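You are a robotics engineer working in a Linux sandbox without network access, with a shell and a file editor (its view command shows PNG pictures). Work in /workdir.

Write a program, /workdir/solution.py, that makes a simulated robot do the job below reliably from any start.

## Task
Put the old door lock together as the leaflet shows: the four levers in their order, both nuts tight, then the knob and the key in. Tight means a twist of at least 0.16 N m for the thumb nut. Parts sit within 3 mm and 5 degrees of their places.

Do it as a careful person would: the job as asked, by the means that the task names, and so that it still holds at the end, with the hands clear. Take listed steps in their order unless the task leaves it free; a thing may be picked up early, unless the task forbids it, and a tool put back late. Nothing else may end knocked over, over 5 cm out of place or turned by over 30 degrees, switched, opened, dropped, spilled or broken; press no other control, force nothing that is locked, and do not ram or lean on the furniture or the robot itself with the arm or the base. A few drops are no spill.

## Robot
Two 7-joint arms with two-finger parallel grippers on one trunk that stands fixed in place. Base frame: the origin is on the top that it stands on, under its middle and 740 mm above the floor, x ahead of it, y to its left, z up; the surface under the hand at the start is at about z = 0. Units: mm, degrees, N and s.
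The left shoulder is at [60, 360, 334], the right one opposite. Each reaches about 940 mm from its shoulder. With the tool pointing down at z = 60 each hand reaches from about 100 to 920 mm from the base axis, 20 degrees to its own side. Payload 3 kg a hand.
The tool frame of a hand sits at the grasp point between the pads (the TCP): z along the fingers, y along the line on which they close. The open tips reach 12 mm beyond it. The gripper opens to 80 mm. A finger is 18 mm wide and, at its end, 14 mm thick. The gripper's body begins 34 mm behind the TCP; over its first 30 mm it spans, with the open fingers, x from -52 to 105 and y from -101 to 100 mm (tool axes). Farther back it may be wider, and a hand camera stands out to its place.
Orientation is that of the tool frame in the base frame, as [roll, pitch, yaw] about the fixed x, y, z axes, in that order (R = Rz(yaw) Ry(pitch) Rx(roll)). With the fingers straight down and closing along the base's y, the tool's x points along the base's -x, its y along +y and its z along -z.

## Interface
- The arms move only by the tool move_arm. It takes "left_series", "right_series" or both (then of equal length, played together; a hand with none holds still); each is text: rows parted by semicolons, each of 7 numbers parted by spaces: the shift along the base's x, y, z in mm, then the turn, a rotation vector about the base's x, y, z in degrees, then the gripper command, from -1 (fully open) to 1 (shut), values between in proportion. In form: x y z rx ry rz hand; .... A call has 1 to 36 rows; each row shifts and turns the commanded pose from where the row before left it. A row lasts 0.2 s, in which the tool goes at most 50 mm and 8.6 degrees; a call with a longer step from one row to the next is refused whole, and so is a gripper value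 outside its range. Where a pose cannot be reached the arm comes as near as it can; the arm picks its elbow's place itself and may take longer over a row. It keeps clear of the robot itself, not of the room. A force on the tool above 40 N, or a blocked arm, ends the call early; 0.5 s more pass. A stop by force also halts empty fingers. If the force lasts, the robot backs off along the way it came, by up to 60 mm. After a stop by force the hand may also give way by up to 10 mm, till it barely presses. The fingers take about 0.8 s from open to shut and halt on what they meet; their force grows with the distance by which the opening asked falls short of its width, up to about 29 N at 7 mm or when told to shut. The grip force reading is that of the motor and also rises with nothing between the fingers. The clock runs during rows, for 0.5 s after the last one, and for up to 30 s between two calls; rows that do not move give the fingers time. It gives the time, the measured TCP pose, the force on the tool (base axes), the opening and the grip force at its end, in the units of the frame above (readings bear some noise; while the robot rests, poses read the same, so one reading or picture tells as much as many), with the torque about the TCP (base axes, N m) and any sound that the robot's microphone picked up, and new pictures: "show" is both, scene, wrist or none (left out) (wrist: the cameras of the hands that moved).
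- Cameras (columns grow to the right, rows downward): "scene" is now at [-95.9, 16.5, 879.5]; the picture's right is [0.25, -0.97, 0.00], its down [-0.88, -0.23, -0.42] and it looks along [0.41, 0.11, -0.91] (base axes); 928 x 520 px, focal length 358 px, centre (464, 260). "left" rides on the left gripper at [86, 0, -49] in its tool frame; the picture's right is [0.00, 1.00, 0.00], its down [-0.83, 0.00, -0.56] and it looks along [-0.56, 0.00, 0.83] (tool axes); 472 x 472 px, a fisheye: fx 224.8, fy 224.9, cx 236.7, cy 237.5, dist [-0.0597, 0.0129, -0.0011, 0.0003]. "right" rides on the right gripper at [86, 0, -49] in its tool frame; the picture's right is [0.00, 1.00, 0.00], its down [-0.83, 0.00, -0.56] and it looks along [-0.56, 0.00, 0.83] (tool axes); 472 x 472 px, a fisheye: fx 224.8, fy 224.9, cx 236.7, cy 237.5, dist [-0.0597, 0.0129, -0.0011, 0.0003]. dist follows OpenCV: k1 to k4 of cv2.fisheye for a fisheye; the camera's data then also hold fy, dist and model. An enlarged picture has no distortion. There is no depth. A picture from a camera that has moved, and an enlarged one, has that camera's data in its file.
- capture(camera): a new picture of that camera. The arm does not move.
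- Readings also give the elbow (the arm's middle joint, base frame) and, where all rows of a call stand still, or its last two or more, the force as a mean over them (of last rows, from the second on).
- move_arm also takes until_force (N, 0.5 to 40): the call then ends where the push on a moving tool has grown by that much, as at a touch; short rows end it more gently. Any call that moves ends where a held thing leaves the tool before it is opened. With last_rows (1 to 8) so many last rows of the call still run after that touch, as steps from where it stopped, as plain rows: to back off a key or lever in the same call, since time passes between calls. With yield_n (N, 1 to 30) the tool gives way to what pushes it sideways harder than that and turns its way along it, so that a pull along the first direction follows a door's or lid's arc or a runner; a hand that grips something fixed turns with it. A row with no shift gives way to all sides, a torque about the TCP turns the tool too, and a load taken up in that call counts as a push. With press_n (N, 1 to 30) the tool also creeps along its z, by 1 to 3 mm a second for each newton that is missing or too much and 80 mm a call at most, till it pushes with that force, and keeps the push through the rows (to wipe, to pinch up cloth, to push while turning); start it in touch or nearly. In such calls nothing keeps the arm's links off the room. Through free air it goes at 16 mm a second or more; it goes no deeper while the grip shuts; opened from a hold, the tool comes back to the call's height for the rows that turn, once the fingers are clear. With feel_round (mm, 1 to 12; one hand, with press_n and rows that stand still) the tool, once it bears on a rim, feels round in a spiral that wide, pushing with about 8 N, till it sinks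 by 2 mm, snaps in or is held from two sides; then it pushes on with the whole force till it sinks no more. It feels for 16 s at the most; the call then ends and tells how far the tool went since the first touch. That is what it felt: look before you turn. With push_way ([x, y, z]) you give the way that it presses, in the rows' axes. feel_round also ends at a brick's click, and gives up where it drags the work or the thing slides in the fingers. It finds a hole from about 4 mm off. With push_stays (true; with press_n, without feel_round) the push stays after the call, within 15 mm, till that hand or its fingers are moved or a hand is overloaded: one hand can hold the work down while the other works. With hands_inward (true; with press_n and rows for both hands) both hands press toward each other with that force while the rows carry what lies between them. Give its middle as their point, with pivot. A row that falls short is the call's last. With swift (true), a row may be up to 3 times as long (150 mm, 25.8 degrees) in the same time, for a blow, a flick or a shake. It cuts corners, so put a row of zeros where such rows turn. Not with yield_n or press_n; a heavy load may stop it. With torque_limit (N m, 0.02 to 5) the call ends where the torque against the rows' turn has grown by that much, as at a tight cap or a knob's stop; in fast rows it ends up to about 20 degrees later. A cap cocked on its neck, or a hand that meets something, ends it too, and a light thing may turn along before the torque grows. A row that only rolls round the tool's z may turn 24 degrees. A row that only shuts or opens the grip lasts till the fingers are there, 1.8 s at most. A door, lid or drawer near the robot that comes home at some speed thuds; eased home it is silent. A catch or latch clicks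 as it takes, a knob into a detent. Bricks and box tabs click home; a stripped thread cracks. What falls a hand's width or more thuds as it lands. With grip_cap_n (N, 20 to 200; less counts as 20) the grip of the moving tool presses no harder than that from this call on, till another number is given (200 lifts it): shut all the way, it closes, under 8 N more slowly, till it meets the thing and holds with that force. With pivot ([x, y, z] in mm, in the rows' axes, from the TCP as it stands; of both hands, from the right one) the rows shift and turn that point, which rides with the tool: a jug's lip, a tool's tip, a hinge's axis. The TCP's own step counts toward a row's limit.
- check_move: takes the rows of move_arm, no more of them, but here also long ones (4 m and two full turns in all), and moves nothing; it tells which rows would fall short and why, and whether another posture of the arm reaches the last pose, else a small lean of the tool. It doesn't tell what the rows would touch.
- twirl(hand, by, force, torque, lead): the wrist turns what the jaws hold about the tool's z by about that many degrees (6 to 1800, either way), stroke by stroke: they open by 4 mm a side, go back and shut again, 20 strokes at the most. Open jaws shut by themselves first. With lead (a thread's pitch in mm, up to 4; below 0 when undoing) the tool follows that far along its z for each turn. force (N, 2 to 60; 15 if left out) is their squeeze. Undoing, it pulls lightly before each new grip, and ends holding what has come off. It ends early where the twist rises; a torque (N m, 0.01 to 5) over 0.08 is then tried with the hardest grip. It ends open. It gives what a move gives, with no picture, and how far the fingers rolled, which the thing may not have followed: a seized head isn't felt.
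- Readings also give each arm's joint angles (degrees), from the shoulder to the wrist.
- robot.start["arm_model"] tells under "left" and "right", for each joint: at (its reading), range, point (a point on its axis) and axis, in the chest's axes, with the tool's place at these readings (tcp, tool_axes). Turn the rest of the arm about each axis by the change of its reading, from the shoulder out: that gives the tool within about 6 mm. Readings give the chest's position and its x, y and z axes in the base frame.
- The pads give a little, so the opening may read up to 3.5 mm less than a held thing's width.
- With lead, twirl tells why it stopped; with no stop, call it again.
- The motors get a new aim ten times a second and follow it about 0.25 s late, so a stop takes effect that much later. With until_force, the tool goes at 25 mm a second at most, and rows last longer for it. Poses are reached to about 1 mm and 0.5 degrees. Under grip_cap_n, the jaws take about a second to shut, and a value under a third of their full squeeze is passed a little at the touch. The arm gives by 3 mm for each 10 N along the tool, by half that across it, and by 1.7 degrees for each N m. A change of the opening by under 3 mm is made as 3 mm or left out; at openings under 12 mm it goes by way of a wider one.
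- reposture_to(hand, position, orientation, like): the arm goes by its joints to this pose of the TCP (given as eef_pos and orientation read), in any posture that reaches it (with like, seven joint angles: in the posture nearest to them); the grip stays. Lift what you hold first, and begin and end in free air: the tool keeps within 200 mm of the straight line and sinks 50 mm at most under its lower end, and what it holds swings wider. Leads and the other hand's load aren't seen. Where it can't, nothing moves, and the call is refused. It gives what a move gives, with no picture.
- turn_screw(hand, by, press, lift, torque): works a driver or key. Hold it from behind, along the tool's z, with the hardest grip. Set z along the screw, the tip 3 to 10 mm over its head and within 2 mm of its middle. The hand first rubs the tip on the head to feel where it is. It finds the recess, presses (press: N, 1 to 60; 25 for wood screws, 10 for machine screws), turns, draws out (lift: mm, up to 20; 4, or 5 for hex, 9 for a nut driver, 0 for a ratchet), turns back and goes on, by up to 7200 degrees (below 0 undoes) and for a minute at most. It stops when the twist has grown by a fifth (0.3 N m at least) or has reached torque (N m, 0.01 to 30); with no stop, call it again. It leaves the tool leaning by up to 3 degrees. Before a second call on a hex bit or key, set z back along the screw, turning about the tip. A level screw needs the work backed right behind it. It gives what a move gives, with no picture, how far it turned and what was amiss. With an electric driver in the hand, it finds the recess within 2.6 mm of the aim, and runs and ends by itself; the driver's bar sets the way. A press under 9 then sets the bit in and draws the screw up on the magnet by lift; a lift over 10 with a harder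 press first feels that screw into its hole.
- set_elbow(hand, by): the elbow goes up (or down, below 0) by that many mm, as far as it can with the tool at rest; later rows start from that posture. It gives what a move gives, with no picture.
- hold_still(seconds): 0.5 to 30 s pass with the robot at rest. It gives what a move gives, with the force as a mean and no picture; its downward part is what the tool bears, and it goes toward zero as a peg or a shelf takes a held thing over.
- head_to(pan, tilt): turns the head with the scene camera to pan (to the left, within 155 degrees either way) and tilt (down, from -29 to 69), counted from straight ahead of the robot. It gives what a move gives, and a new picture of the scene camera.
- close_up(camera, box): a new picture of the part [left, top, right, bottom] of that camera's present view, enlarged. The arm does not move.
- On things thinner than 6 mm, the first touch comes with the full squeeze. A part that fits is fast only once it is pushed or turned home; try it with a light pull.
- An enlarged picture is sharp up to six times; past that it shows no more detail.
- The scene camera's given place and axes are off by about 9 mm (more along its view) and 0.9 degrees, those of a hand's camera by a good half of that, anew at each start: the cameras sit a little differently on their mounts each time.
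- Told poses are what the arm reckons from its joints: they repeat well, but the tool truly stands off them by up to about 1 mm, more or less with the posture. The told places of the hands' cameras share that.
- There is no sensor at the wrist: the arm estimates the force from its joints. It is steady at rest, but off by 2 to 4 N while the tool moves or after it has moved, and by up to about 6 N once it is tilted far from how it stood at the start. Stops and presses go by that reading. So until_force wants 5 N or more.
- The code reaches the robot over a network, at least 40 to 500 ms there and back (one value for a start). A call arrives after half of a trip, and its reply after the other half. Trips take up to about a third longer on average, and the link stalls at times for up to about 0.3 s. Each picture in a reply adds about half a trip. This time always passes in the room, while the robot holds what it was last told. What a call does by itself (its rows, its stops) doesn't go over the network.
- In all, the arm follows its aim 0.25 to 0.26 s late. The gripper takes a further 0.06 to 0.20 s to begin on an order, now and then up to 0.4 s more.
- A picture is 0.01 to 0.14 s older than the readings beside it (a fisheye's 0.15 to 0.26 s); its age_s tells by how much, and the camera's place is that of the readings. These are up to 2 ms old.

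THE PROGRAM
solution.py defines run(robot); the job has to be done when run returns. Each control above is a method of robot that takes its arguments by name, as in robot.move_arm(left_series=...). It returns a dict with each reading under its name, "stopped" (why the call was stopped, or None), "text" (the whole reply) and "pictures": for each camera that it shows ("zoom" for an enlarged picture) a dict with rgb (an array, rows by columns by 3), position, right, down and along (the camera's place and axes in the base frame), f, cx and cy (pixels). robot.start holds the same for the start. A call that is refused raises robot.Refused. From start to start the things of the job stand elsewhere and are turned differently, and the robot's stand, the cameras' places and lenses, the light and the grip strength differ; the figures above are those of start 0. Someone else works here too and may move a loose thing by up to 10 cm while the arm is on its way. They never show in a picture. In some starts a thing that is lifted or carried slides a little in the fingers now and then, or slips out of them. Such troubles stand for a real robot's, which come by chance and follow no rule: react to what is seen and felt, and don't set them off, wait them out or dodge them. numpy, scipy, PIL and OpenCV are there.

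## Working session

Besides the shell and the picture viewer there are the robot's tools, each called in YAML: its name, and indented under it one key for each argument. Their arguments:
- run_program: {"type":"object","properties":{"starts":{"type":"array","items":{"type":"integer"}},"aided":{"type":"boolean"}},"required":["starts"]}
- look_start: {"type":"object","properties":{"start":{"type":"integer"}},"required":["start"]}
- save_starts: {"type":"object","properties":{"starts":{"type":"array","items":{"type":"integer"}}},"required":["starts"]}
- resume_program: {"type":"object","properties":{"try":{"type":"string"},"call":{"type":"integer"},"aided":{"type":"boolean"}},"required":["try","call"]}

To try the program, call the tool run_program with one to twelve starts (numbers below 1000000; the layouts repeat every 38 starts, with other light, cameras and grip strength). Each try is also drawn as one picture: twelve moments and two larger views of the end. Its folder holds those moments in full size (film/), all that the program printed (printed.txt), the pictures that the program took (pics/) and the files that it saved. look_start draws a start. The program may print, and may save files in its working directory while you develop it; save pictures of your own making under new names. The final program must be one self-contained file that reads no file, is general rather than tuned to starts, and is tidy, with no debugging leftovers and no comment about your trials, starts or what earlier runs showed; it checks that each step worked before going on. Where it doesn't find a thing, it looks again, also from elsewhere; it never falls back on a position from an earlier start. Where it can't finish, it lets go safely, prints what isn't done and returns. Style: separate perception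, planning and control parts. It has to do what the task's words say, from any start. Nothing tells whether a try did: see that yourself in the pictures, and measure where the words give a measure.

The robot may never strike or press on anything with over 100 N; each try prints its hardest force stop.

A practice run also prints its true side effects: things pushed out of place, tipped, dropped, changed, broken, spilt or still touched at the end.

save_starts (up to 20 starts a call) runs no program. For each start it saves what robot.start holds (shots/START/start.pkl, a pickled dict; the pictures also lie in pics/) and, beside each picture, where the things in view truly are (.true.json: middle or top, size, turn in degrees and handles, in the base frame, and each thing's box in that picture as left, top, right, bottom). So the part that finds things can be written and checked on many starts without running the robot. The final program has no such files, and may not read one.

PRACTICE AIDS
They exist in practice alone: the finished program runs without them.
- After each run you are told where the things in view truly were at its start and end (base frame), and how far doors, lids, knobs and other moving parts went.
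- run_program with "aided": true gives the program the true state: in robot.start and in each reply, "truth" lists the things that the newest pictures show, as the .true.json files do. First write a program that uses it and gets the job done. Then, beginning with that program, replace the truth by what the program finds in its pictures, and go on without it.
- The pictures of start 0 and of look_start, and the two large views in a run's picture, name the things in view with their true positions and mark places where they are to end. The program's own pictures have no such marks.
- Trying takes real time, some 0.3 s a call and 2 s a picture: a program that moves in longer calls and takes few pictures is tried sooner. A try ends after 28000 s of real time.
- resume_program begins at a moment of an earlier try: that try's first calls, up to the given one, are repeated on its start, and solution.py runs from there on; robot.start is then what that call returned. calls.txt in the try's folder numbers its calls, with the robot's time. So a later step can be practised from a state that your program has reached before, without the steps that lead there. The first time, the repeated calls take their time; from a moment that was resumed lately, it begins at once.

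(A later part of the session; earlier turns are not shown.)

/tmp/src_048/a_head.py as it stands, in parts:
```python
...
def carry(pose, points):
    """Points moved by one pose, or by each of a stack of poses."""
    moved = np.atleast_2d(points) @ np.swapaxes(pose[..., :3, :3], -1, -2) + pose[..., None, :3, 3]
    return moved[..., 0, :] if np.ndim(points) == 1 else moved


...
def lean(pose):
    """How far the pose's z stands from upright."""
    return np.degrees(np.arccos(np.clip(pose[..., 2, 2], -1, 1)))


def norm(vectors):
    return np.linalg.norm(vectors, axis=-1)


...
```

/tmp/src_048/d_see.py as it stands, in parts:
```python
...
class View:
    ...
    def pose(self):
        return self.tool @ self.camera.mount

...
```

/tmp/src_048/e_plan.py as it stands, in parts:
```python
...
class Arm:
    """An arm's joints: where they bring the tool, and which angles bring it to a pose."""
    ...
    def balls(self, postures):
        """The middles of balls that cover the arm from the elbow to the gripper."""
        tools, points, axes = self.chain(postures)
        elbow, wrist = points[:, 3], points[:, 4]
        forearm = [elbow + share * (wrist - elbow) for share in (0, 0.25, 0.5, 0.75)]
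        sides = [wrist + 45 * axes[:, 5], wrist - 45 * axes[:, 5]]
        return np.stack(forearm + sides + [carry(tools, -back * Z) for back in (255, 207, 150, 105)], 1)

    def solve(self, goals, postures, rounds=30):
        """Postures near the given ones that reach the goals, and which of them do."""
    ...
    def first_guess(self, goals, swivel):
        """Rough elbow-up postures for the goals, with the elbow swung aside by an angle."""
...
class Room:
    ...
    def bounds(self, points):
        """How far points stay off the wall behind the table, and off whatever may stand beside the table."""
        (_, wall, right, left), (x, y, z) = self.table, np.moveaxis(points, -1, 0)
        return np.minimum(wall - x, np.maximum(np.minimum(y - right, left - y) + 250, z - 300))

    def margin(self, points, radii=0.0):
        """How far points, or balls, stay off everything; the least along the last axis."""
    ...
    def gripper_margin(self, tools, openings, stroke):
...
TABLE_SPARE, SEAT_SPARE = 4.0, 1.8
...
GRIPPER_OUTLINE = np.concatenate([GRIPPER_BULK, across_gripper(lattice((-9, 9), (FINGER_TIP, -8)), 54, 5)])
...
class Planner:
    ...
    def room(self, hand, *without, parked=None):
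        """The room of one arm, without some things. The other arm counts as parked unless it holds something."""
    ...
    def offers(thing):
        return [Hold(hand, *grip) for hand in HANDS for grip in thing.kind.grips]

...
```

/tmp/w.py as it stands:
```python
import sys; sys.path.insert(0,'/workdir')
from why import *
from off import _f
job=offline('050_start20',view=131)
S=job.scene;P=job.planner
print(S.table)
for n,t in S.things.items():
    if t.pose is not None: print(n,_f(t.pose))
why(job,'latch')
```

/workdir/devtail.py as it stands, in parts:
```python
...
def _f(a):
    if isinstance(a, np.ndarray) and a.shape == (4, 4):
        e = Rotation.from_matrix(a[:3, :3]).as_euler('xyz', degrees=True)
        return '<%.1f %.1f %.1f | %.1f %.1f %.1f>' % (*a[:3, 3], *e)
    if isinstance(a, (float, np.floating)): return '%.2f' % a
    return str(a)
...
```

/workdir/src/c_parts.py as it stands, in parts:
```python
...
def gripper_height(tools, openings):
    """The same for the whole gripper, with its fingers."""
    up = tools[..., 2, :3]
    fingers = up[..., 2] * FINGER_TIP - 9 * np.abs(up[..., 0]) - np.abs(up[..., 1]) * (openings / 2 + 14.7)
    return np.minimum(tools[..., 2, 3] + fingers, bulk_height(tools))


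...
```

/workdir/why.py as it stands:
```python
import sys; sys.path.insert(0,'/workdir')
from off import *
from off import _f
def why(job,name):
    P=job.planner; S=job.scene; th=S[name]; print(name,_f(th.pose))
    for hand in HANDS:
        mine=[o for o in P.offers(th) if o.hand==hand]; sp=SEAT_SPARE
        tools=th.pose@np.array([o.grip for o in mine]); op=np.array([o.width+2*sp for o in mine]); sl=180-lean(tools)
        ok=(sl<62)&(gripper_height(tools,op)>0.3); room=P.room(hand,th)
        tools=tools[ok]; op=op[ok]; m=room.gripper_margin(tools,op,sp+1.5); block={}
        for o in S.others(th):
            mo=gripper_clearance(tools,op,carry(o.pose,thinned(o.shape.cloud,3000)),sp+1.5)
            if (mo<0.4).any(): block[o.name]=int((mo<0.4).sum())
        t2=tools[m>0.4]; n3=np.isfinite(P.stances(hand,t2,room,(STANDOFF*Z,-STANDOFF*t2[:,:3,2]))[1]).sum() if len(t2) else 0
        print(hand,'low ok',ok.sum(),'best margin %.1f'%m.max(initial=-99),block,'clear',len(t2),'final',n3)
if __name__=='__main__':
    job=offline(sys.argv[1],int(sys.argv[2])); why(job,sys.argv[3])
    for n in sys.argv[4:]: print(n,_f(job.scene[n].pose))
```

```bash
cd /workdir; cat src/c_parts.py
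```

```text
FINGER_TIP = 12.0
FULL_OPENING = 80


def across_gripper(profile, half_width, count=2):
    """Points on a piece of the gripper whose outline, seen along the line of closing, is a profile of (x, z)."""
    return np.array([(x, y, z) for x, z in profile for y in np.linspace(-half_width, half_width, count)])


BODY_PROFILE = [(side * x, z) for side in (1, -1) for x, z in ((22, -34), (27, -46), (31, -100))]
BUMP_PROFILE = (-52, -46), (-52, -81), (-26, -46), (-26, -81)
CAMERA_PROFILE = (92, -50), (107, -69), (87, -83), (28, -97), (26, -86), (74, -62)
GRIPPER_BULK = np.concatenate([across_gripper(BODY_PROFILE, 101, 9), across_gripper(BUMP_PROFILE, 18, 3),
                               across_gripper(CAMERA_PROFILE, 21, 3)])
SHUT_PADS = Shape([block(-7.6, 9.8, -6.9, 6.9, -6.5, 8.4, 'black'), block(9.8, 10.2, -8.2, 8.2, -6.5, 8.4, 'black')],
                  spacing=0.8)


@functools.lru_cache(maxsize=None)
def gripper_shape(opening):
    """The gripper in its tool frame, without its camera."""
    solids = [Solid(across_gripper(BODY_PROFILE, 101), 'white'), Solid(across_gripper(BUMP_PROFILE, 18), 'black')]
    for side in (1, -1):
        inner, outer, root = side * (opening / 2 + np.array([0.3, 15, 27]))
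        solids.append(block(-9.3, 9.3, inner, outer, -6.5, FINGER_TIP, 'black'))
        solids.append(Solid(np.concatenate([raised(rectangle(-9.3, 9.3, inner, outer), -6.5),
                                            raised(rectangle(-11, 11, inner, root), -24),
                                            raised(rectangle(-11, 11, inner, root), -34)]), 'white'))
    return Shape(solids, spacing=12)


@functools.lru_cache(maxsize=None)
def gripper_points(opening):
    """Points all over the gripper and its camera."""
    return np.concatenate([thinned(gripper_shape(opening).points, 130), GRIPPER_BULK])


def gripper_clearance(tools, openings, points, stroke=0.0):
    """How near the gripper comes to the points at each tool pose, on its straight way there,
    and while each finger closes by a stroke."""
    x, y, z = np.moveaxis(carry(inverse(tools), points).astype(np.float32), -1, 0)
    beside = np.abs(y) - np.asarray(openings, np.float32)[..., None] / 2
    flare = np.clip(-6.5 - z, 0, 18)
    fingers = np.maximum.reduce([np.abs(x) - 9.3 - 0.1 * flare, -beside - stroke,
                                 beside - 14.7 - 0.65 * flare, z - FINGER_TIP])
    body = np.maximum.reduce([np.abs(x) - 24 + np.clip(z + 34, -70, 0) / 10, np.abs(y) - 101, z + 34])
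    bump = np.maximum.reduce([np.abs(x + 26) - 26, np.abs(y) - 18, z + 46])
    camera = np.maximum.reduce([np.abs(x - 66) - 41, np.abs(y) - 21, z + 50,
                                0.785 * x + 0.62 * z - 41.2, 0.872 * z - 0.489 * x + 88.6])
    return np.minimum(fingers, np.minimum.reduce([body, bump, camera]) - 3).min(-1, initial=50)


def bulk_height(tools):
    """How far the gripper can be lowered from each tool pose till its body or camera comes near the table."""
    return tools[..., 2, 3] + (tools[..., 2, :3] @ GRIPPER_BULK.T).min(-1) - 3


def gripper_height(tools, openings):
    """The same for the whole gripper, with its fingers."""
    up = tools[..., 2, :3]
    fingers = up[..., 2] * FINGER_TIP - 9 * np.abs(up[..., 0]) - np.abs(up[..., 1]) * (openings / 2 + 14.7)
    return np.minimum(tools[..., 2, 3] + fingers, bulk_height(tools))


# A place where a thing can be gripped: the pads close along `across` on a point, which lies an inset from
# their tips. It may slide by up to a vector; a round one can be gripped from every `turn` degrees.
Site = namedtuple('Site', 'point across width insets cost slide turn', defaults=(0.0, (0, 0, 0), 180))


def pinch(site, turn, tilt, aside, inset):
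    """The tool pose on a site, turned round it, tilted about the line of closing, and off the pads' middle."""
    along = -Z if abs(site.across[2]) < 0.5 else Y
    frame = shift(*site.point)
    frame[:3, :3] = np.column_stack([np.cross(site.across, along), site.across, along])
    return frame @ yaw(turn) @ pitch(tilt) @ shift(aside, 0, inset - FINGER_TIP)


def plain_pinches(site):
    """Grips (tool pose, width, cost) in even steps all round a site."""
    for turn, tilt in itertools.product(range(0, 360, site.turn), range(0, 360, 15)):
        for rank, inset in enumerate(site.insets):
            aside = 6 * np.clip(((tilt + 45) % 90 - 45) / 25, -1, 1) * (inset < 3)
            yield pinch(site, turn, tilt, aside, inset), site.width, site.cost + rank / 2 + abs(aside) / 12


def odd_pinches(site, choices):
    """Tool poses between those steps and nearer to the rim of the pads, and their costs.
    Each is chosen by five numbers between 0 and 1."""
    turn, tilt, aside, inset, slide = choices.T
    turn = 360 * turn if site.turn < 180 else 180 * np.round(turn)
    aside, inset = 13 * aside - 6.5, min(*site.insets, 2) + inset * (max(site.insets) + 1)
    by = np.outer(2 * slide - 1, site.slide)
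    return (shift(*by.T) @ pinch(site, turn, 360 * tilt, aside, inset),
            site.cost + norm(by) / 20 + 2 * soft_step(np.minimum(9 - np.abs(aside), inset), 5, 1))


def resting(shape, down):
    """The pose in which a shape lies on the plane z = 0, with one of its directions pointing down."""
    axis = np.cross(down, -Z)
    return grounded(shape, spin((unit(axis) if norm(axis) > 1e-6 else X) * np.degrees(np.arccos(-down[2]))))


def grounded(shape, pose):
    return shift(z=-carry(pose, shape.corners)[:, 2].min()) @ pose


class Kind:
    """A kind of thing: its shape, the poses that leave it the same (twins), the ways in which it can
    lie (rests, the usual one first; lies, the steady ones), how far it may be tipped and
    still falls back into the usual one (sway), its usual height and its sites."""

    def __init__(self, shape, twins=(), sides=(), leans=(), sway=0, height=0.0, sites=(), steady=slice(None)):
        self.shape, self.sway, self.height, self.sites, self.loose = shape, sway, height, sites, bool(sites)
        self.twins = np.array([np.eye(4), *twins])
        self.period = 360 // int(np.sum(lean(self.twins) < 1))
        self.rests = [grounded(shape, np.eye(4))] + [resting(shape, down) for down in sides]
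        self.lies = self.rests[steady]
        self.leans = [grounded(shape, pitch(angle)) for angle in leans]
        self.slack = (5, 5, 5, 12, 12, 10) if self.loose else (10, 10, 0.3, 0.1, 0.1, 5)

    def grips(self):
        return self.fitting(grip for site in self.sites for grip in plain_pinches(site))

    def tumbles(self):
        """Poses on the plane z = 0 with each side down in turn; of those that look the same, one."""
        downs = []
        for k in range(70):
            height, angle = (2 * k + 1) / 70 - 1, 2.4 * k
            down = np.array([np.cos(angle), np.sin(angle), 0]) * np.sqrt(1 - height ** 2) + height * Z
            if (len(self.rests) > 1 or self.leans or height < -0.6) and all(norm(self.twins[1:, :3, :3] @ down - other).min(initial=2) > 0.25 for other in downs):
                downs.append(down)
        return np.array([resting(self.shape, down) for down in downs])

    def fitting(self, grips):
        """Those of the grips in which the gripper is clear of the thing itself."""
        points = thinned(self.shape.cloud, 1500)
        return [(tool, width, cost) for tool, width, cost in grips if gripper_clearance(tool, width + 3, points) > 0.5]

    def rested(self, pose, tolerance=2.0):
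        """The pose made to lie flat on the table or at the usual height, if it all but does."""
        for rest, twin, height in itertools.product(self.rests, self.twins, (0, self.height)):
            flat = yaw(heading(pose @ inverse(rest @ twin))) @ shift(z=height) @ rest @ twin
            flat[:2, 3] += (carry(pose, self.shape.middle) - carry(flat, self.shape.middle))[:2]
            if norm(carry(flat, self.shape.corners) - carry(pose, self.shape.corners)).max() < tolerance:
                return flat
        return pose


class Thing:
    """A thing on the table or in a hand; its pose is None while it is not known."""

    def __init__(self, name, kind):
        self.name, self.kind, self.shape = name, kind, kind.shape
        self.pose, self.inspected, self.fallen = None, False, False

    @property
    def middle(self):
        return carry(self.pose, self.shape.middle)

    @property
    def corners(self):
        return carry(self.pose, self.shape.corners)


# The lock, in the frame of its case: z = 0 is the case's underside and the bolts shoot toward -x.
FLOOR, RIM, COVER_TOP, STUD_TOP = 4.0, 22.0, 25.0, 37.0
PIVOT, KEY_WAY, KNOB_WAY, STUDS = (0, -22), (-28, 5), (40, 0), ((-58, 5.5), (56, -34))
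LATCH_WAY = 28.1
BOLT_PLATE, LEVER_PLATE = 3.0, 2.5
JIG_HEIGHT = 12.0
THREAD_PITCH = 1.0


def pin(x, y, radius, z0, z1, material='steel'):
    return lathed(x, y, [(radius, z0), (radius, z1 - 1.1), (radius - 1.1, z1)], material, 16)


def case_kind():
    walls = [(-75, 75, -52.5, -49), (-75, 75, 49, 52.5), (71.5, 75, -49, 49),
             (-75, -71.5, -49, -36), (-75, -71.5, -8, 19), (-75, -71.5, 37, 49)]
    solids = [block(-75, 75, -52.5, 52.5, 0, FLOOR, 'iron')] + [block(*wall, 0, RIM, 'iron') for wall in walls]
    solids += [prism(circle(*KNOB_WAY, 12.2), FLOOR, 7.4, 'iron'), prism(circle(*KEY_WAY, 6.6), FLOOR, 9.3, 'brass'),
               pin(*PIVOT, 3, FLOOR, 21.4), pin(16, 20.9, 2.5, FLOOR, 15.1), pin(16, 35.3, 2.5, FLOOR, 15.1)]
    for x, y in STUDS:
        solids += [prism(circle(x, y, 4, 16), FLOOR, RIM, 'iron'), pin(x, y, 2.55, RIM, STUD_TOP)]
    holes = [(circle(*KNOB_WAY, 10), 7.4, 1), (circle(*KEY_WAY, 4.7), 9.3, 1)]
    return Kind(Shape(solids, holes), height=JIG_HEIGHT)


def jig_kind():
    solids = [block(-99.4, 99.4, -76.8, 76.8, -JIG_HEIGHT, 0, 'wood')]
    for side in (1, -1):
        solids.append(block(-50, 50, side * 53.8, side * 66.4, 0, 9, 'wood'))
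        solids += [block(end * 76, end * 89, side * 40.3, side * 66.3, 0, 9, 'wood') for end in (1, -1)]
    return Kind(Shape(solids, spacing=3))


def dead_bolt_kind():
    shape = Shape([block(-50, -14, -13, 13, 0, 11.3, 'brass'), block(-14, 50, -13, 13, 0, 2.9, 'brass'),
                   pin(2, 0, 2.5, 2.9, 16.3)], [(rectangle(33, 42.9, -3.5, 3.5), 2.9, 1),
                                                (rectangle(33, 42.9, -3.5, 3.5), 0, -1)], 1.5)
    sites = [Site((2, 0, 10.5), Y, 5, (6,)), Site((2, 0, 11), Y, 5, (5,), 2, turn=45),
             Site((2, 0, 14), Y, 5, (2.2,), 4, turn=45),
             Site((-23, 0, 5.7), Y, 26, (4, 1.5), 0.2, (6, 0, 2)), Site((-40, 0, 5.7), Y, 26, (4, 1.5), 1, (7, 0, -2)),
             Site((-47.5, 0, 8.6), Y, 26, (2.2,), 3), Site((-32, 0, 7), X, 36, (4,), 2, (0, 9, 0)),
             Site((-26, 0, 5.65), Z, 11.3, (9,), 0.5, (9, 0, 0))]
    return Kind(shape, sides=(Y, -Y, Z), sites=sites, leans=(-20, -10, 10, 20), sway=15)


def lever_kind(material, gate):
    half = [(-23.3, 3.3), (gate - 1.9, 3.3), (gate - 1.9, 5.7), (gate + 1.9, 5.7), (gate + 1.9, 3.3), (-10.6, 3.3)]
    window = [(x, -y) for x, y in half] + half[::-1]
    holes = [(outline, z, facing) for outline in (window, circle(19, 0, 3.45, 16))
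             for z, facing in ((LEVER_PLATE, 1), (0, -1))]
    shape = Shape([prism(rounded(-29, 29, -10, 10, 5.4), 0, LEVER_PLATE, material)], holes, 1.5)
    sites = [Site((x, 0, LEVER_PLATE / 2), Y, 20, insets, cost + abs(x - 3) / 10, (abs(x) / 1.5, 0, 0))
             for x in (0, 3, 6.5, -5, 13, -13) for insets, cost in (((4, 2.9), 0), ((0.6,), 5))]
    sites.append(Site((0, 0, LEVER_PLATE / 2), X, 58, (2.9, 0.6), 6))
    sites += [Site((0, y, LEVER_PLATE / 2), Z, LEVER_PLATE, (2.5,), 6, (22, 0, 0)) for y in (7.5, -7.5)]
    return Kind(shape, [shift(z=LEVER_PLATE) @ roll(180)], sites=sites, leans=(-15, 15), sway=45, height=15)


SQUARE = rectangle(-4.13, 4.13, -4.13, 4.13)
# The follower's top, as it shows through the cover.
SOCKET = Shape([prism(circle(0, 0, 7.55), 20.2, 20.3, 'brass')], [(SQUARE, 20.3, 1)], 0.6)


def follower_kind():
    shape = Shape([lathed(0, 0, [(9.05, 0), (9.05, 18.8), (7.55, 20.3)], 'brass', 32),
                   block(-3.1, 3.1, -21.9, 21.9, 4.9, 9.7, 'brass')], [(SQUARE, 20.3, 1), (SQUARE, 0, -1)], 1.2)
    sites = [Site((0, 0, 12), X, 18.1, (6.5,), 0, (0, 0, 4)), Site((0, 0, 15), X, 18.1, (3.5,), 0.7, turn=30),
             Site((0, 0, 10.15), Z, 20.3, (6.5,), 1)]
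    sites += [Site((0, 0, 7.3), yaw(angle)[:3, 1], 44, (3, 1.2), 2 + abs(angle) / 10) for angle in range(-16, 17, 4)]
    return Kind(shape, [yaw(180)], (X, Z), sway=15, sites=sites)


def latch_kind():
    head = [(-71.5, -8), (-38.6, -8), (-38.6, 7.7), (-59.4, 7.7)]
    shape = Shape([prism(np.array(head), 0, 11.7, 'brass'), block(-38.6, 71.5, -3.75, 3.75, 0, 7.6, 'steel'),
                   block(64.3, 71.5, -15.7, -3.75, 0, 11.8, 'steel')], spacing=1.5)
    sites = [Site((x, 0, 3.8), across, 7.5, (2.5, 1), abs(x + 8) / 30, (9, 0, 0))
             for x in (-26, -12, 6, 18, 34, 50) for across in (Y, Z)]
    sites += [Site((-49, 0, 5.85), Y, 15.7, (4, 1.5), 1.5, (7, 0, 0)), Site((-50, 0, 5.85), Z, 11.7, (5,), 1.5),
              Site((67.9, -11, 7), X, 7.2, (4,), 4)]
    return Kind(shape, sides=(Y, -Y, Z), sites=sites, leans=(-9, 9))


def cover_kind():
    x, y = KEY_WAY
    keyhole = [*circle(x, y, 3.94, 12)[np.r_[8:12, 0:5]], (x - 3.3, y + 2.15), (x - 13.5, y + 2.15),
               (x - 13.5, y - 2.15), (x - 3.3, y - 2.15)]
    holes = [(circle(*KNOB_WAY, 9.6), 6.5, 1), (keyhole, 3, 1)] + [(circle(*at, 3.1, 12), 3, 1) for at in STUDS]
    shape = Shape([block(-75, 75, -52.5, 52.5, 0, 3, 'iron'), block(-6.8, 6.8, -28, 28, 3, 18, 'iron'),
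                   lathed(*KNOB_WAY, [(18.6, 3), (18.6, 5.5), (17.6, 6.5)], 'brass', 32)], holes)
    return Kind(shape, sites=[Site((0, 0, 13), X, 13.6, (5, 2.5), 0, (0, 22, 0)), Site((0, 0, 13), Y, 56, (5, 2.5), 2)])


def nut_kind():
    holes = [(circle(0, 0, 2.85, 16), 15, 1), (circle(0, 0, 3.6, 16), 0, -1)]
    shape = Shape([prism(circle(0, 0, 12.3, 32), 4, 15, 'brass'), prism(circle(0, 0, 7), 0, 4, 'brass')], holes, 1.2)
    return Kind(shape, [yaw(angle) for angle in range(30, 360, 30)], (X, Z), sway=15,
                sites=[Site((0, 0, 9.5), X, 24.6, (4.3,), 0, (0, 0, 3.5), 30), Site((0, 0, 5.5), X, 24.6, (4,), 4, turn=90)])


SPINDLE = Shape([block(-3.7, 3.7, -3.7, 3.7, 0, 19, 'mirror')], spacing=0.6)
SPINDLE_PLAY = 3.0


def knob_kind():
    angles = np.radians(np.arange(-75, 76, 15))
    head = np.column_stack([24.5 * np.cos(angles) ** 0.78,
                            52.05 + 12.7 * np.sign(angles) * np.abs(np.sin(angles)) ** 0.78])
    shape = Shape([*SPINDLE.solids,
                   lathed(0, 0, [(11.85, 19), (11.85, 22.2), (8.9, 27.7)], 'brass'),
                   prism(circle(0, 0, 8.9), 27.7, 45, 'brass'), lathed(0, 0, head, 'white', 32)], spacing=1.5)
    return Kind(shape, [yaw(90), yaw(180), yaw(270)], (unit(np.array([1, 0, -0.42])), Z),
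                sites=[Site((0, 0, 52), X, 49, (8,), turn=15)])


KEY_IN_BLOCK = shift(48, 0, 5)
KEY_BIT = Shape([block(-12.5, -3, -1.3, 1.3, 5, 19.5, 'mirror')], spacing=1.0)


def key_kind():
    angles = np.linspace(0, 2 * np.pi, 15)[:, None]
    outward, sideways = circle(10.45, 0, 2.72, 6).T
    ring = np.stack([outward * np.cos(angles), sideways + 0 * angles, 62.5 + outward * np.sin(angles)], -1)
    solids = [prism(circle(0, 0, 3.2, 16), 0, 51, 'mirror'), *KEY_BIT.solids]
    solids += [Solid(ring[k:k + 2].reshape(-1, 3), 'mirror') for k in range(len(ring) - 1)]
    sites = [Site((0, 0, 62.5), Y, 4.7, (8, 4)), Site((0, 0, 62.5), X, 26, (6, 1.5), 3),
             Site((0, 0, 62.5), Z, 26, (1.5,), 5, turn=60),
             Site((0, 0, 30.5), X, 6.4, (2.2, 1.2), 2), Site((0, 0, 40), X, 6.4, (2.2, 1.2), 2.5),
             Site((0, 0, 35), X, 6.4, (1.2,), 5, (0, 0, 6), 90)]
    return Kind(Shape(solids, spacing=1.2), sides=(Y, -Y, -X), height=KEY_IN_BLOCK[2, 3], sites=sites,
                steady=slice(1, 3))


def board_kind():
    rails = [block(-135, 135, y - 3, y + 3, 8, 15, 'wood') for y in (20, -20)]
    return Kind(Shape([block(-150, 150, -58, 62, 0, 8, 'wood')] + rails, spacing=3))


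def key_block_kind():
    return Kind(Shape([block(-80, 80, -30, 30, 0, 25, 'wood'), prism(circle(-40, 0, 5.3, 16), 24, 25.25, 'hole')]))


LEAFLET_FACE = shift(y=-96) @ roll(np.degrees(np.arctan2(265, 96 + 38)))


def leaflet_kind():
    """The tent that the leaflet forms, with a margin."""
    outline = (-104, 0), (102, 0), (32, 270), (44, 270)
    return Kind(Shape([Solid([(x, y, z) for x in (-218, 218) for y, z in outline], 'paper')], spacing=8))


def trunk_kind(shoulders):
    """The robot's own fixed parts: the feet of its arms and the mast of its head."""
    solids = [prism(circle(0, 0, 58), 0, 25, 'iron'),
              Solid(np.concatenate([raised(circle(0, 0, 34, 8), 0), raised(circle(-40, 0, 34, 8), 800)]), 'iron')]
    for x, y, z in shoulders:
        solids += [prism(np.concatenate([circle(x, y, 78), circle(x - 70, y, 85)]), 0, 140, 'white'),
                   prism(circle(x, y, 68), 140, z, 'white'),
                   lathed(x, y, [(70, z - 100), (120, z - 40), (120, z + 40), (70, z + 90)], 'white')]
    return Kind(Shape(solids, spacing=10))
```

```bash
cd /workdir; export OPENBLAS_NUM_THREADS=1; cat >> /tmp/w.py <<'E'
th=S['latch']
for hand in ('left',):
    mine=[o for o in P.offers(th) if o.hand==hand]; sp=SEAT_SPARE
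    tools=th.pose@np.array([o.grip for o in mine]); op=np.array([o.width+2*sp for o in mine]); sl=180-lean(tools)
    ok=(sl<62)&(gripper_height(tools,op)>0.3); room=P.room(hand,th)
    tools=tools[ok]; op=op[ok]; m=room.gripper_margin(tools,op,sp+1.5)
    t2=tools[m>0.4]; arm=P.arms[hand]
    for t in t2:
        po,r=arm.solve(t[None],arm.first_guess(t[None],0))
        o=carry(t,GRIPPER_OUTLINE)
        b=arm.balls(po)[0]
        print(_f(t),r[0],'reach %.0f'%norm(carry(t,-207*Z)-arm.shoulder),'wall %.0f'%room.bounds(o).min(),'balls',np.round([room.margin(b[k][None],Arm.BALL_RADII[k]) for k in range(10)]))
E
python3 /tmp/w.py | tail -42; cat runs/050_start20/printed.txt | tail -5
```

```text
right low ok 127 best margin 50.0 {'leaflet': 86} clear 41 final 0
<689.6 298.4 18.1 | -180.0 -15.0 -116.2> True reach 664 wall -25 balls [353. 292. 221. 149.  87.  17.   1.   5.  -7.  20.]
<689.7 298.8 19.6 | -180.0 -15.0 -116.2> True reach 664 wall -25 balls [354. 292. 221. 149.  87.  17.   1.   5.  -7.  20.]
<689.8 298.9 19.2 | -180.0 -30.0 -116.2> True reach 690 wall -34 balls [344. 278. 202. 127.  68.  40. -26. -18. -23.   9.]
<690.2 299.6 20.5 | -180.0 -30.0 -116.2> True reach 690 wall -35 balls [344. 278. 202. 127.  67.  40. -26. -18. -23.   9.]
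<689.8 298.9 19.2 | 180.0 30.0 63.8> True reach 690 wall -34 balls [344. 278. 203. 127.  68.  40. -26. -18. -23.   9.]
<690.2 299.6 20.5 | 180.0 30.0 63.8> True reach 690 wall -35 balls [345. 279. 203. 127.  67.  40. -26. -18. -23.   9.]
<689.6 298.4 18.1 | 180.0 15.0 63.8> True reach 664 wall -25 balls [353. 292. 221. 150.  88.  17.   1.   5.  -7.  20.]
<689.7 298.8 19.6 | 180.0 15.0 63.8> True reach 664 wall -25 balls [354. 292. 221. 150.  87.  17.   1.   5.  -7.  20.]
<690.0 299.3 17.5 | 180.0 0.0 63.8> True reach 642 wall -14 balls [361. 304. 237. 170. 101.  -9.  30.  28.  10.  32.]
<690.0 299.3 19.0 | 180.0 0.0 63.8> True reach 642 wall -14 balls [362. 304. 237. 170. 101.  -8.  30.  28.  10.  32.]
<683.6 286.4 19.2 | -180.0 -30.0 -116.2> True reach 683 wall -28 balls [346. 281. 206. 132.  74.  47. -20. -11. -17.  15.]
<684.0 287.0 20.5 | -180.0 -30.0 -116.2> True reach 683 wall -29 balls [346. 281. 206. 132.  73.  46. -20. -12. -17.  15.]
<683.6 286.4 19.2 | 180.0 30.0 63.8> True reach 683 wall -28 balls [346. 281. 207. 132.  74.  47. -20. -11. -17.  15.]
<684.0 287.0 20.5 | 180.0 30.0 63.8> True reach 683 wall -29 balls [346. 281. 207. 132.  74.  47. -20. -12. -17.  15.]
<683.4 285.8 18.1 | 180.0 15.0 63.8> True reach 658 wall -19 balls [355. 295. 225. 155.  93.   6.   7.  11.  -1.  27.]
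<683.6 286.2 19.6 | 180.0 15.0 63.8> True reach 658 wall -19 balls [356. 295. 225. 155.  93.   6.   7.  11.  -1.  26.]
<683.8 286.8 17.5 | 180.0 0.0 63.8> True reach 638 wall -8 balls [364. 307. 241. 175. 106. -18.  36.  31.   6.  24.]
<683.8 286.8 19.0 | 180.0 0.0 63.8> True reach 637 wall -8 balls [364. 308. 241. 175. 106. -18.  36.  31.   6.  24.]
<675.7 270.2 19.2 | -180.0 -30.0 -116.2> True reach 675 wall -20 balls [348. 285. 212. 138.  82.  34. -12.  -3.  -9.  23.]
<676.0 270.9 20.5 | -180.0 -30.0 -116.2> True reach 675 wall -21 balls [348. 285. 212. 138.  81.  35. -12.  -4.  -9.  23.]
<675.7 270.2 19.2 | 180.0 30.0 63.8> True reach 675 wall -20 balls [348. 285. 212. 139.  82.  34. -12.  -3.  -9.  23.]
<676.0 270.9 20.5 | 180.0 30.0 63.8> True reach 675 wall -21 balls [348. 285. 212. 138.  81.  35. -12.  -4.  -9.  23.]
<675.4 269.7 18.1 | 180.0 15.0 63.8> True reach 651 wall -11 balls [358. 299. 230. 162. 101.  -7.  15.  19.   7.  31.]
<675.6 270.0 19.6 | 180.0 15.0 63.8> True reach 651 wall -11 balls [358. 299. 230. 162. 101.  -7.  15.  19.   7.  32.]
<675.9 270.6 17.5 | 180.0 0.0 63.8> True reach 632 wall -0 balls [367. 312. 246. 181. 113. -30.  22.  13. -12.   6.]
<675.9 270.6 19.0 | 180.0 0.0 63.8> True reach 632 wall -0 balls [367. 312. 247. 181. 113. -30.  22.  14. -11.   6.]
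<670.4 259.4 19.2 | 180.0 30.0 63.8> True reach 670 wall -15 balls [349. 287. 215. 143.  87.  23.  -7.   2.  -4.  28.]
<670.7 260.1 20.5 | 180.0 30.0 63.8> True reach 670 wall -15 balls [349. 287. 215. 143.  87.  24.  -7.   2.  -4.  28.]
<670.1 258.9 18.1 | 180.0 15.0 63.8> True reach 647 wall -5 balls [359. 301. 234. 166. 106. -16.  21.  24.  13.  20.]
<670.3 259.3 19.6 | 180.0 15.0 63.8> True reach 646 wall -6 balls [360. 302. 234. 166. 105. -16.  21.  24.  13.  20.]
<663.3 245.1 19.2 | 180.0 30.0 63.8> True reach 664 wall -8 balls [351. 290. 219. 149.  94.   8.   0.   9.   4.  29.]
<663.7 245.8 20.5 | 180.0 30.0 63.8> True reach 664 wall -8 balls [351. 290. 219. 149.  93.   9.   0.   9.   3.  29.]
<700.2 320.0 14.0 | -180.0 0.0 -116.2> True reach 651 wall -24 balls [356. 297. 229. 161.  93.   7.  20.  18.  -0.  22.]
<700.2 320.0 16.5 | -180.0 0.0 -116.2> True reach 651 wall -24 balls [357. 298. 230. 161.  93.   7.  20.  18.  -0.  22.]
<699.8 319.3 17.0 | -180.0 -15.0 -116.2> True reach 674 wall -35 balls [350. 287. 214. 141.  78.  36.  -9.  -6. -17.  10.]
<700.2 320.0 18.0 | -180.0 -30.0 -116.2> True reach 702 wall -45 balls [341. 273. 196. 118.  57.  29. -37. -28. -33.  -1.]
<700.2 320.0 18.0 | 180.0 30.0 63.8> True reach 702 wall -45 balls [341. 273. 196. 118.  58.  29. -37. -28. -33.  -1.]
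<699.8 319.3 17.0 | 180.0 15.0 63.8> True reach 674 wall -35 balls [350. 287. 214. 141.  78.  36.  -9.  -6. -17.  10.]
<700.2 320.0 14.0 | 180.0 0.0 63.8> True reach 651 wall -24 balls [356. 298. 229. 161.  93.   7.  20.  18.  -0.  22.]
<700.2 320.0 16.5 | 180.0 0.0 63.8> True reach 651 wall -24 balls [357. 298. 230. 161.  93.   7.  20.  18.  -0.  22.]
<700.5 320.6 17.0 | 180.0 -15.0 63.8> True reach 634 wall -17 balls [364. 308. 242. 176.  99.  -6.  11.  15.   5.  33.]
Stopped, because the latch does not come to its place (there is no way to grip the latch). Not done: latch, cover, first nut, second nut, knob, key.
```

```bash
cd /workdir; cat src/d2_scene.py
```

```text
SURE, SEEN, LIKELY = 0.7, 0.5, 0.35
# Till the table is seen, the hands keep to this rectangle (x0, x1, y0, y1).
NEAR_SPACE = (-100, 670, -400, 400)
# The levers in the leaflet's order: material, where the gate is cut, and where the lever belongs on the board.
LEVERS = (('brass', -20, -75), ('steel', -18, 25), ('copper', -16, -125), ('black', -14, -25))


def area_round(point, reach):
    return point[0] - reach, point[0] + reach, point[1] - reach, point[1] + reach


def best_of(found):
    return max(found, key=lambda item: item[0], default=(0.0, None))


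class Scene:
    """The things on the table, in the order in which they are looked for, and where they are."""

    def __init__(self, shoulders):
        nut = nut_kind()
        kinds = {'robot': trunk_kind(shoulders), 'leaflet': leaflet_kind(), 'case': case_kind(), 'jig': jig_kind(),
                 'cover': cover_kind(), 'knob': knob_kind(), 'dead bolt': dead_bolt_kind(), 'latch': latch_kind(),
                 **{f'{material} lever': lever_kind(material, gate) for material, gate, _ in LEVERS},
                 'board': board_kind(), 'follower': follower_kind(), 'first nut': nut, 'second nut': nut,
                 'key block': key_block_kind(), 'key': key_kind()}
        self.things = {name: Thing(name, kind) for name, kind in kinds.items()}
        self['robot'].pose = np.eye(4)
        self.lock = [self['case'], self['jig']]
        self.table = NEAR_SPACE
        self.cluttered = np.zeros((0, 3))

    def __getitem__(self, name):
        return self.things[name]

    def others(self, *without):
        return [thing for thing in self.things.values() if thing.pose is not None and thing not in without]

    def missing(self):
        return [thing for thing in self.things.values() if thing.pose is None]

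    @property
    def ceiling(self):
        """The height under which a hand may meet something that is not known."""
        return max([70] + [thing.shape.corners[:, 2].max() + 20 for thing in self.missing()])

    def put(self, thing, pose):
        """Notes where a thing is; all that belongs to the lock goes with any of its parts."""
        if thing in self.lock:
            for part in set(self.lock) - {thing}:
                part.pose = pose if part.pose is None else pose @ inverse(thing.pose) @ part.pose
        thing.pose = pose

    def end_table_behind_leaflet(self):
        """The leaflet stands at the back of the table, which bounds where the wall can be."""
        near, far, right, left = self.table
        self.table = near, np.clip(far, *self['leaflet'].pose[0, 3] + np.array([110, 235])), right, left

    def neighbours(self, thing, reach):
        """The loose things within reach of a thing, the nearest first."""
        tree = cKDTree(carry(thing.pose, thing.shape.cloud))
        gaps = {other: tree.query(carry(other.pose, thinned(other.shape.cloud, 400)))[0].min()
                for other in self.others(thing, *self.lock) if other.kind.loose}
        return sorted((other for other in gaps if gaps[other] < reach), key=gaps.get)

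    def burdens(self, thing):
        """The loose things that lie on a thing."""
        def over(upper, lower):
            above = carry(lower.pose, thinned(lower.shape.skin, 400))[:, None] + np.arange(3, 40, 2)[:, None] * Z
            return np.sum(upper.shape.distance(carry(inverse(upper.pose), above)).min(1) < 0)
        return [other for other in self.neighbours(thing, 25) if over(other, thing) > over(thing, other) + 1]

    def candidates(self, thing, views, area, any_way_up=False):
        """Poses that a thing may have according to the views, as (belief, pose): the usual ones first."""
        kind, others = thing.kind, self.others(thing, self['jig'] if thing is self['case'] else None)
        if thing is self['leaflet']:
            yield [find_leaflet(views[::max(len(views) // 4, 1)], area, others)]
            return
        low, high = np.reshape(self.table, (2, 2)).T
        area = tuple(np.clip(np.reshape(area, (2, 2)).T, low + 30, high - 30).T.ravel())
        if thing is self['board']:
            yield self.board_under_levers()
        if thing is self['key'] and self['key block'].pose is not None:
            steps = lattice(*[(-2, 0, 2)] * 3, [0], [0], (-10, 0, 10))
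            yield [best_fit(kind.shape, stand, views, others, stand, (2, 2, 2, 2, 2, 6), steps, 1.0)
                   for stand in self['key block'].pose @ np.array([yaw(0), yaw(180)]) @ KEY_IN_BLOCK]
        if thing is self['key'] and self['cover'] in self.lock:
            stand, leans = self['case'].pose @ shift(*KEY_WAY, FLOOR), range(-10, 11, 2)
            yield [best_fit(kind.shape, stand, views, others, stand @ shift(z=10), (2, 2, 2, 4, 4, 4),
                            lattice([0], [0], [0], leans, leans, [0]), 1.2)]
        yield search(kind, views, others, area, kind.rests[:1], 5)
        if len(kind.rests) > 1 or kind.leans:
            yield [(0.93 * score, pose) for score, pose in search(kind, views, others, area, kind.rests[1:] + kind.leans, 6)]
        if any_way_up or thing.fallen:
            yield [(0.93 * score, pose) for score, pose in search_fallen(kind, views, others, area)]

    def board_under_levers(self):
        """The board stands out little from the table; the levers tell its poses, as (belief, pose)."""
        levers = [(self[f'{material} lever'].middle[:2], x) for material, _, x in LEVERS
                  if self[f'{material} lever'].pose is not None]
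        found = []
        for (first, x0), (second, x1) in itertools.combinations(levers, 2):
            along = unit((second - first) / (x1 - x0))
            misses = np.array([norm(first + (x - x0) * along - place) for place, x in levers])
            found.append((soft_step(misses, 8, 0).sum() / 5,
                          shift(*first - x0 * along) @ yaw(np.degrees(np.arctan2(along[1], along[0])))))
        return found

    def refine(self, thing, views):
        """Fits a thing to close views of it, trying all ways in which it can lie there; gives the belief."""
        shape, span = thing.shape, (-6, -3, 0, 3, 6)
        found = [best_fit(shape, thing.pose, views, self.others(thing), shift(*thing.middle), thing.kind.slack,
                          lattice(span, span, span, [0], [0], span), 1.2)]
        for more in self.candidates(thing, views, area_round(thing.middle, shape.radius + 20)) if thing.kind.loose else ():
            found += more
        score = best_of(found)[0]
        log('refine', thing.name, score, best_of(found)[1], np.array(sorted(s for s, _ in found)[::-1][:6]))  #dev
        if score > SEEN:
            sunk = soft_step(carry(np.array([pose for _, pose in found]), shape.corners)[..., 2].min(1), -2, -6)
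            merits = np.array([rival for rival, _ in found]) - 0.25 * sunk
            pose = max((found[k][1] for k in np.flatnonzero(merits > merits.max() - 0.12)),
                       key=lambda pose: evidence(shape, pose, views, self.others(thing)))
            log('chosen', pose, evidence(shape, pose, views, self.others(thing)), evidence(shape, best_of(found)[1], views, self.others(thing))) if turn_between(pose, best_of(found)[1]) > 10 else None  #dev
            thing.pose = self.settled(thing, pose, views) if thing.kind.loose else pose
        return score

    def settled(self, thing, pose, views):
        """A pose that is nearly flat made quite flat, unless the views speak against it."""
        shape, others = thing.shape, self.others(thing)
        flat = thing.kind.rested(pose, 8)
        if flat is not pose:
            flat = fit(shape, flat, views, others, (3, 3, 0.02, 0.02, 0.02, 4), 2.0)
            log('flat?', belief(shape, flat, views, others), belief(shape, pose, views, others), flat)  #dev
            if belief(shape, flat, views, others) > belief(shape, pose, views, others) - 0.06:
                pose = flat
        return thing.kind.rested(pose)

    def track(self, thing, views, frame, slack, *rounds):
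        """Fits a thing near where it is thought to be, in rounds (spans in the frame's axes, blur) that
        look ever wider till it is clearly seen. Gives the pose, or None."""
        others, found = self.others(thing, self['jig'] if thing is self['case'] else None), []
        for spans, blur in rounds:
            steps = lattice(*[np.linspace(-span, span, 5) if span else [0] for span in spans])
            score, pose = best_fit(thing.shape, thing.pose, views, others, frame, slack, steps, blur)
            moved = norm(carry(pose, thing.shape.corners) - thing.corners).mean()
            found.append((score - 0.16 * soft_step(moved, 2, 10), pose))
            log('track', thing.name, found[-1][0], step_between(thing.pose @ shift(*thing.shape.middle), found[-1][1] @ shift(*thing.shape.middle)))  #dev
            if found[-1][0] > SURE:
                break
        score, pose = best_of(found)
        return pose if score > SEEN - 0.1 else None

    def lock_offset(self, views):
        """The move from where the lock is thought to be to where the views show it; none if they do not."""
        part = self['cover' if self['cover'] in self.lock else 'case']
        pose = self.track(part, views, shift(*part.middle), (2, 2, 1.2, 0.3, 0.3, 0.6),
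                          ((2, 2, 0, 0, 0, 0), 0.6), ((8, 8, 0, 0, 0, 3), 1.8))
        return np.eye(4) if pose is None else pose @ inverse(part.pose)

    @property
    def square_follower(self):
        """The follower's pose if it stands square in the middle of the cover's hole."""
        return self['cover'].pose @ shift(*KNOB_WAY, FLOOR - RIM)

    def follower_is_askew(self, views):
        """Notes from views from above how the follower is turned; tells whether its top is off the cover's hole."""
        square, span = self.square_follower, np.linspace(-5, 5, 11)
        top = square @ shift(*SOCKET.middle)
        score, pose = best_fit(SOCKET, square, views, [], top, (1, 1, 0.3, 2, 2, 5),
                               lattice(span, span, [0], [0], [0], range(-20, 21, 10)), 0.6)
        log('socket', score, inverse(square) @ pose)  #dev
        self['follower'].pose = square @ yaw(heading(inverse(square) @ pose) if score > LIKELY else 0)
        return score > LIKELY and norm(carry(pose, SOCKET.middle) - top[:3, 3]) > 2

    def right_way_round(self, thing, pose, views):
        """Looks for the small parts that tell how the key and the knob are turned: the bit and the spindle."""
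        if thing is self['key']:
            views = [view for view in views if abs(unit(view.eye - thing.middle) @ pose[:3, 1]) > 0.25]
            kept, turned = (evidence(KEY_BIT, pose @ yaw(angle), views, self.others(thing)) for angle in (0, 180))
            log('bit', kept, turned)  #dev
            return pose @ yaw(180) if turned > max(kept, 0) + 4 else pose
        if thing is self['knob']:
            head = Thing('head', Kind(Shape(thing.shape.solids[1:])))
            head.pose = pose
            for _, own in itertools.groupby(views, lambda view: view.camera):
                own = list(own)
                fits = [fit(SPINDLE, pose @ yaw(angle), own, [head], (2.5, 2.5, 2.5, 1, 1, 20), 1.0, pose)
                        for angle in range(-40, 50, 10)]
                score, fitted = best_of([(belief(SPINDLE, fitted, own, [head]), fitted) for fitted in fits])
                log('spindle', score, inverse(pose) @ fitted)  #dev
                if score > LIKELY + 0.04:
                    return pose @ yaw(heading(inverse(pose) @ fitted))
        return pose

    def calibrate(self, views, pad_views):
        """Corrects the cameras by views of the case from all sides and one each of its hand's shut pads."""
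        case, cameras = self['case'], [view.camera for view in pad_views]
        for reach, blur in ((18, 1.8), (5, 0.8), (2.5, 0.5)):
            span = np.linspace(-reach, reach, 11)
            steps = lattice(span, span, span[2::3], [0], [0], span[4:7] / 2)
            fits = [(view, *best_fit(case.shape, case.pose, [view], [], shift(*case.middle),
                                     (6, 6, 6, 1.5, 1.5, 2), steps, blur)) for view in views]
            sightings = [(view, pose) for view, score, pose in fits if score > LIKELY + 0.1]
            if any(sum(view.camera is camera for view, _ in sightings) < 3 for camera in cameras):
                raise Trouble('the case is not seen well enough to correct the cameras')
            level = shift(*case.pose[:2, 3], JIG_HEIGHT) @ yaw(heading(case.pose))
            pads = [find_pads(view) if reach < 10 else None for view in pad_views]
            self.put(case, calibrate(cameras, sightings, level, pads))
        log('cal', np.array([score for _, score, _ in fits]), case.pose, *[c.correction for c in cameras])  #dev
```

```bash
cd /workdir; cat lc.sh; SKIP='track|flat' ./lc.sh 050_start20 316 385 200 | head -110
```

```text
#!/bin/bash
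# lc.sh RUN from to [width]: short log between two call numbers
f=$(ls -d runs/$1* | head -1)/log.txt
awk -F'[[ ]' -v a=$2 -v b=$3 '/^\[[0-9]+ v/ && $2>=a && $2<=b' $f | grep -v -E "${SKIP:-track|place |approach|flat|candidate|spindle|settled|hover|force on the tool changed|\] bit}" | sed -E 's/ +/ /g; s/\[ /[/g; s/ ([0-9]+)s\]/]/; s/(plan [a-z ]*<[^>]*> [0-9.]* [0-9.]*).*/\1/; s/; the commanded.*//; s/\.0\b//g; s/(refine.*>) (\[[0-9.]* [0-9.]*).*/\1 \2/' | cut -c1-${4:-140}
[316 v114] sits? follower [0.76 0.53 0.29 -0.14 0.2 -0.41]
[316 v114] ===== latch (499 MB)
[322 v116] refine latch 0.75 <280.1 405.5 5.6 | -3.7 -4.8 54.4> [0.75 0.7
[322 v116] sits? latch [-90.82 336.98 -10.57 -6.91 -4.39 144.17]
[322 v116] plan latch table left <49.6 0 15 | 180 -30 180> 6.40 8.65
[326 v117] approach 22 False [-0.37 0.01 -0.08 -0.23 0.03 0.03]
[334 v118] approach 0 False [0.44 -0.39 1.15 0.19 -0.08 0.24]
[335 v118] gap 7.10 7.50
[337 v119] then table <49.3 0.1 16.9 | 179.5 -29.3 -179.2> <566.5 462 5 | 0 0 60>
[340 v120] place 3 157
[343 v121] stopped move_arm stopped in row 8 (left hand): the force on the tool changed by as much as was asked
[343 v121] set down True <567.5 461.8 0.7 | -0.4 0.2 59.9>
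[349 v123] refine latch 0.70 <566.8 460.9 0.5 | -3.7 0.1 59.9> [0.7 0.7
[349 v123] sits? latch [196.49 393.11 -16.42 -0.09 0.18 149.89]
[349 v123] plan latch seat left <6 0 13.3 | 180 0 180> 0.47 1.94
[354 v124] approach 22 False [0.02 0.39 -0.1 0.1 0.17 -0.14]
[359 v125] approach 0 False [-0.04 -0.23 0.69 -0.25 -0.43 -0.06]
[360 v125] gap 7.50 7.50
[362 v126] then seat <6.1 -0.1 13 | -179.9 0.1 -179.8> <377.6 66 16.4 | 0.1 -0.1 -90.1>
[363 v126] SLIP the latch slipped out of the fingers stopped (left hand): the held thing left the tool
[363 v126] TROUBLE the latch slipped out of the fingers 
[369 v128] candidate latch 0.49 <681.6 273.9 2.5 | 22 -3.2 -117.4>
[375 v130] refine latch 0.73 <678.5 276.2 12.1 | -179.2 0.2 -116.1> [0.73 0.73
[375 v130] sits? latch [308.58 208.17 -16.42 -40.88 -175.17 0.13]
[375 v130] TROUBLE there is no way to grip the latch 
[381 v132] refine latch 0.82 <678.4 276.3 11.7 | -179.3 0.1 -116.2> [0.82 0.74
[381 v132] sits? latch [308.39 208.45 -16.42 -40.97 -175.15 0.13]
[381 v132] TROUBLE there is no way to grip the latch 
```

```bash
cd /workdir; sed -n 360,366p runs/050_start20/calls.txt | cut -c1-400; grep -n "^363\|^\[363" -A12 runs/050_start20/replies.txt | cut -c1-300 | head -40
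```

```text
360 827.7 s move_arm
361 829.5 s move_arm
362 829.8 s close_up
363 839.0 s reposture_to
364 840.2 s move_arm
365 842.4 s reposture_to
366 842.7 s close_up
```

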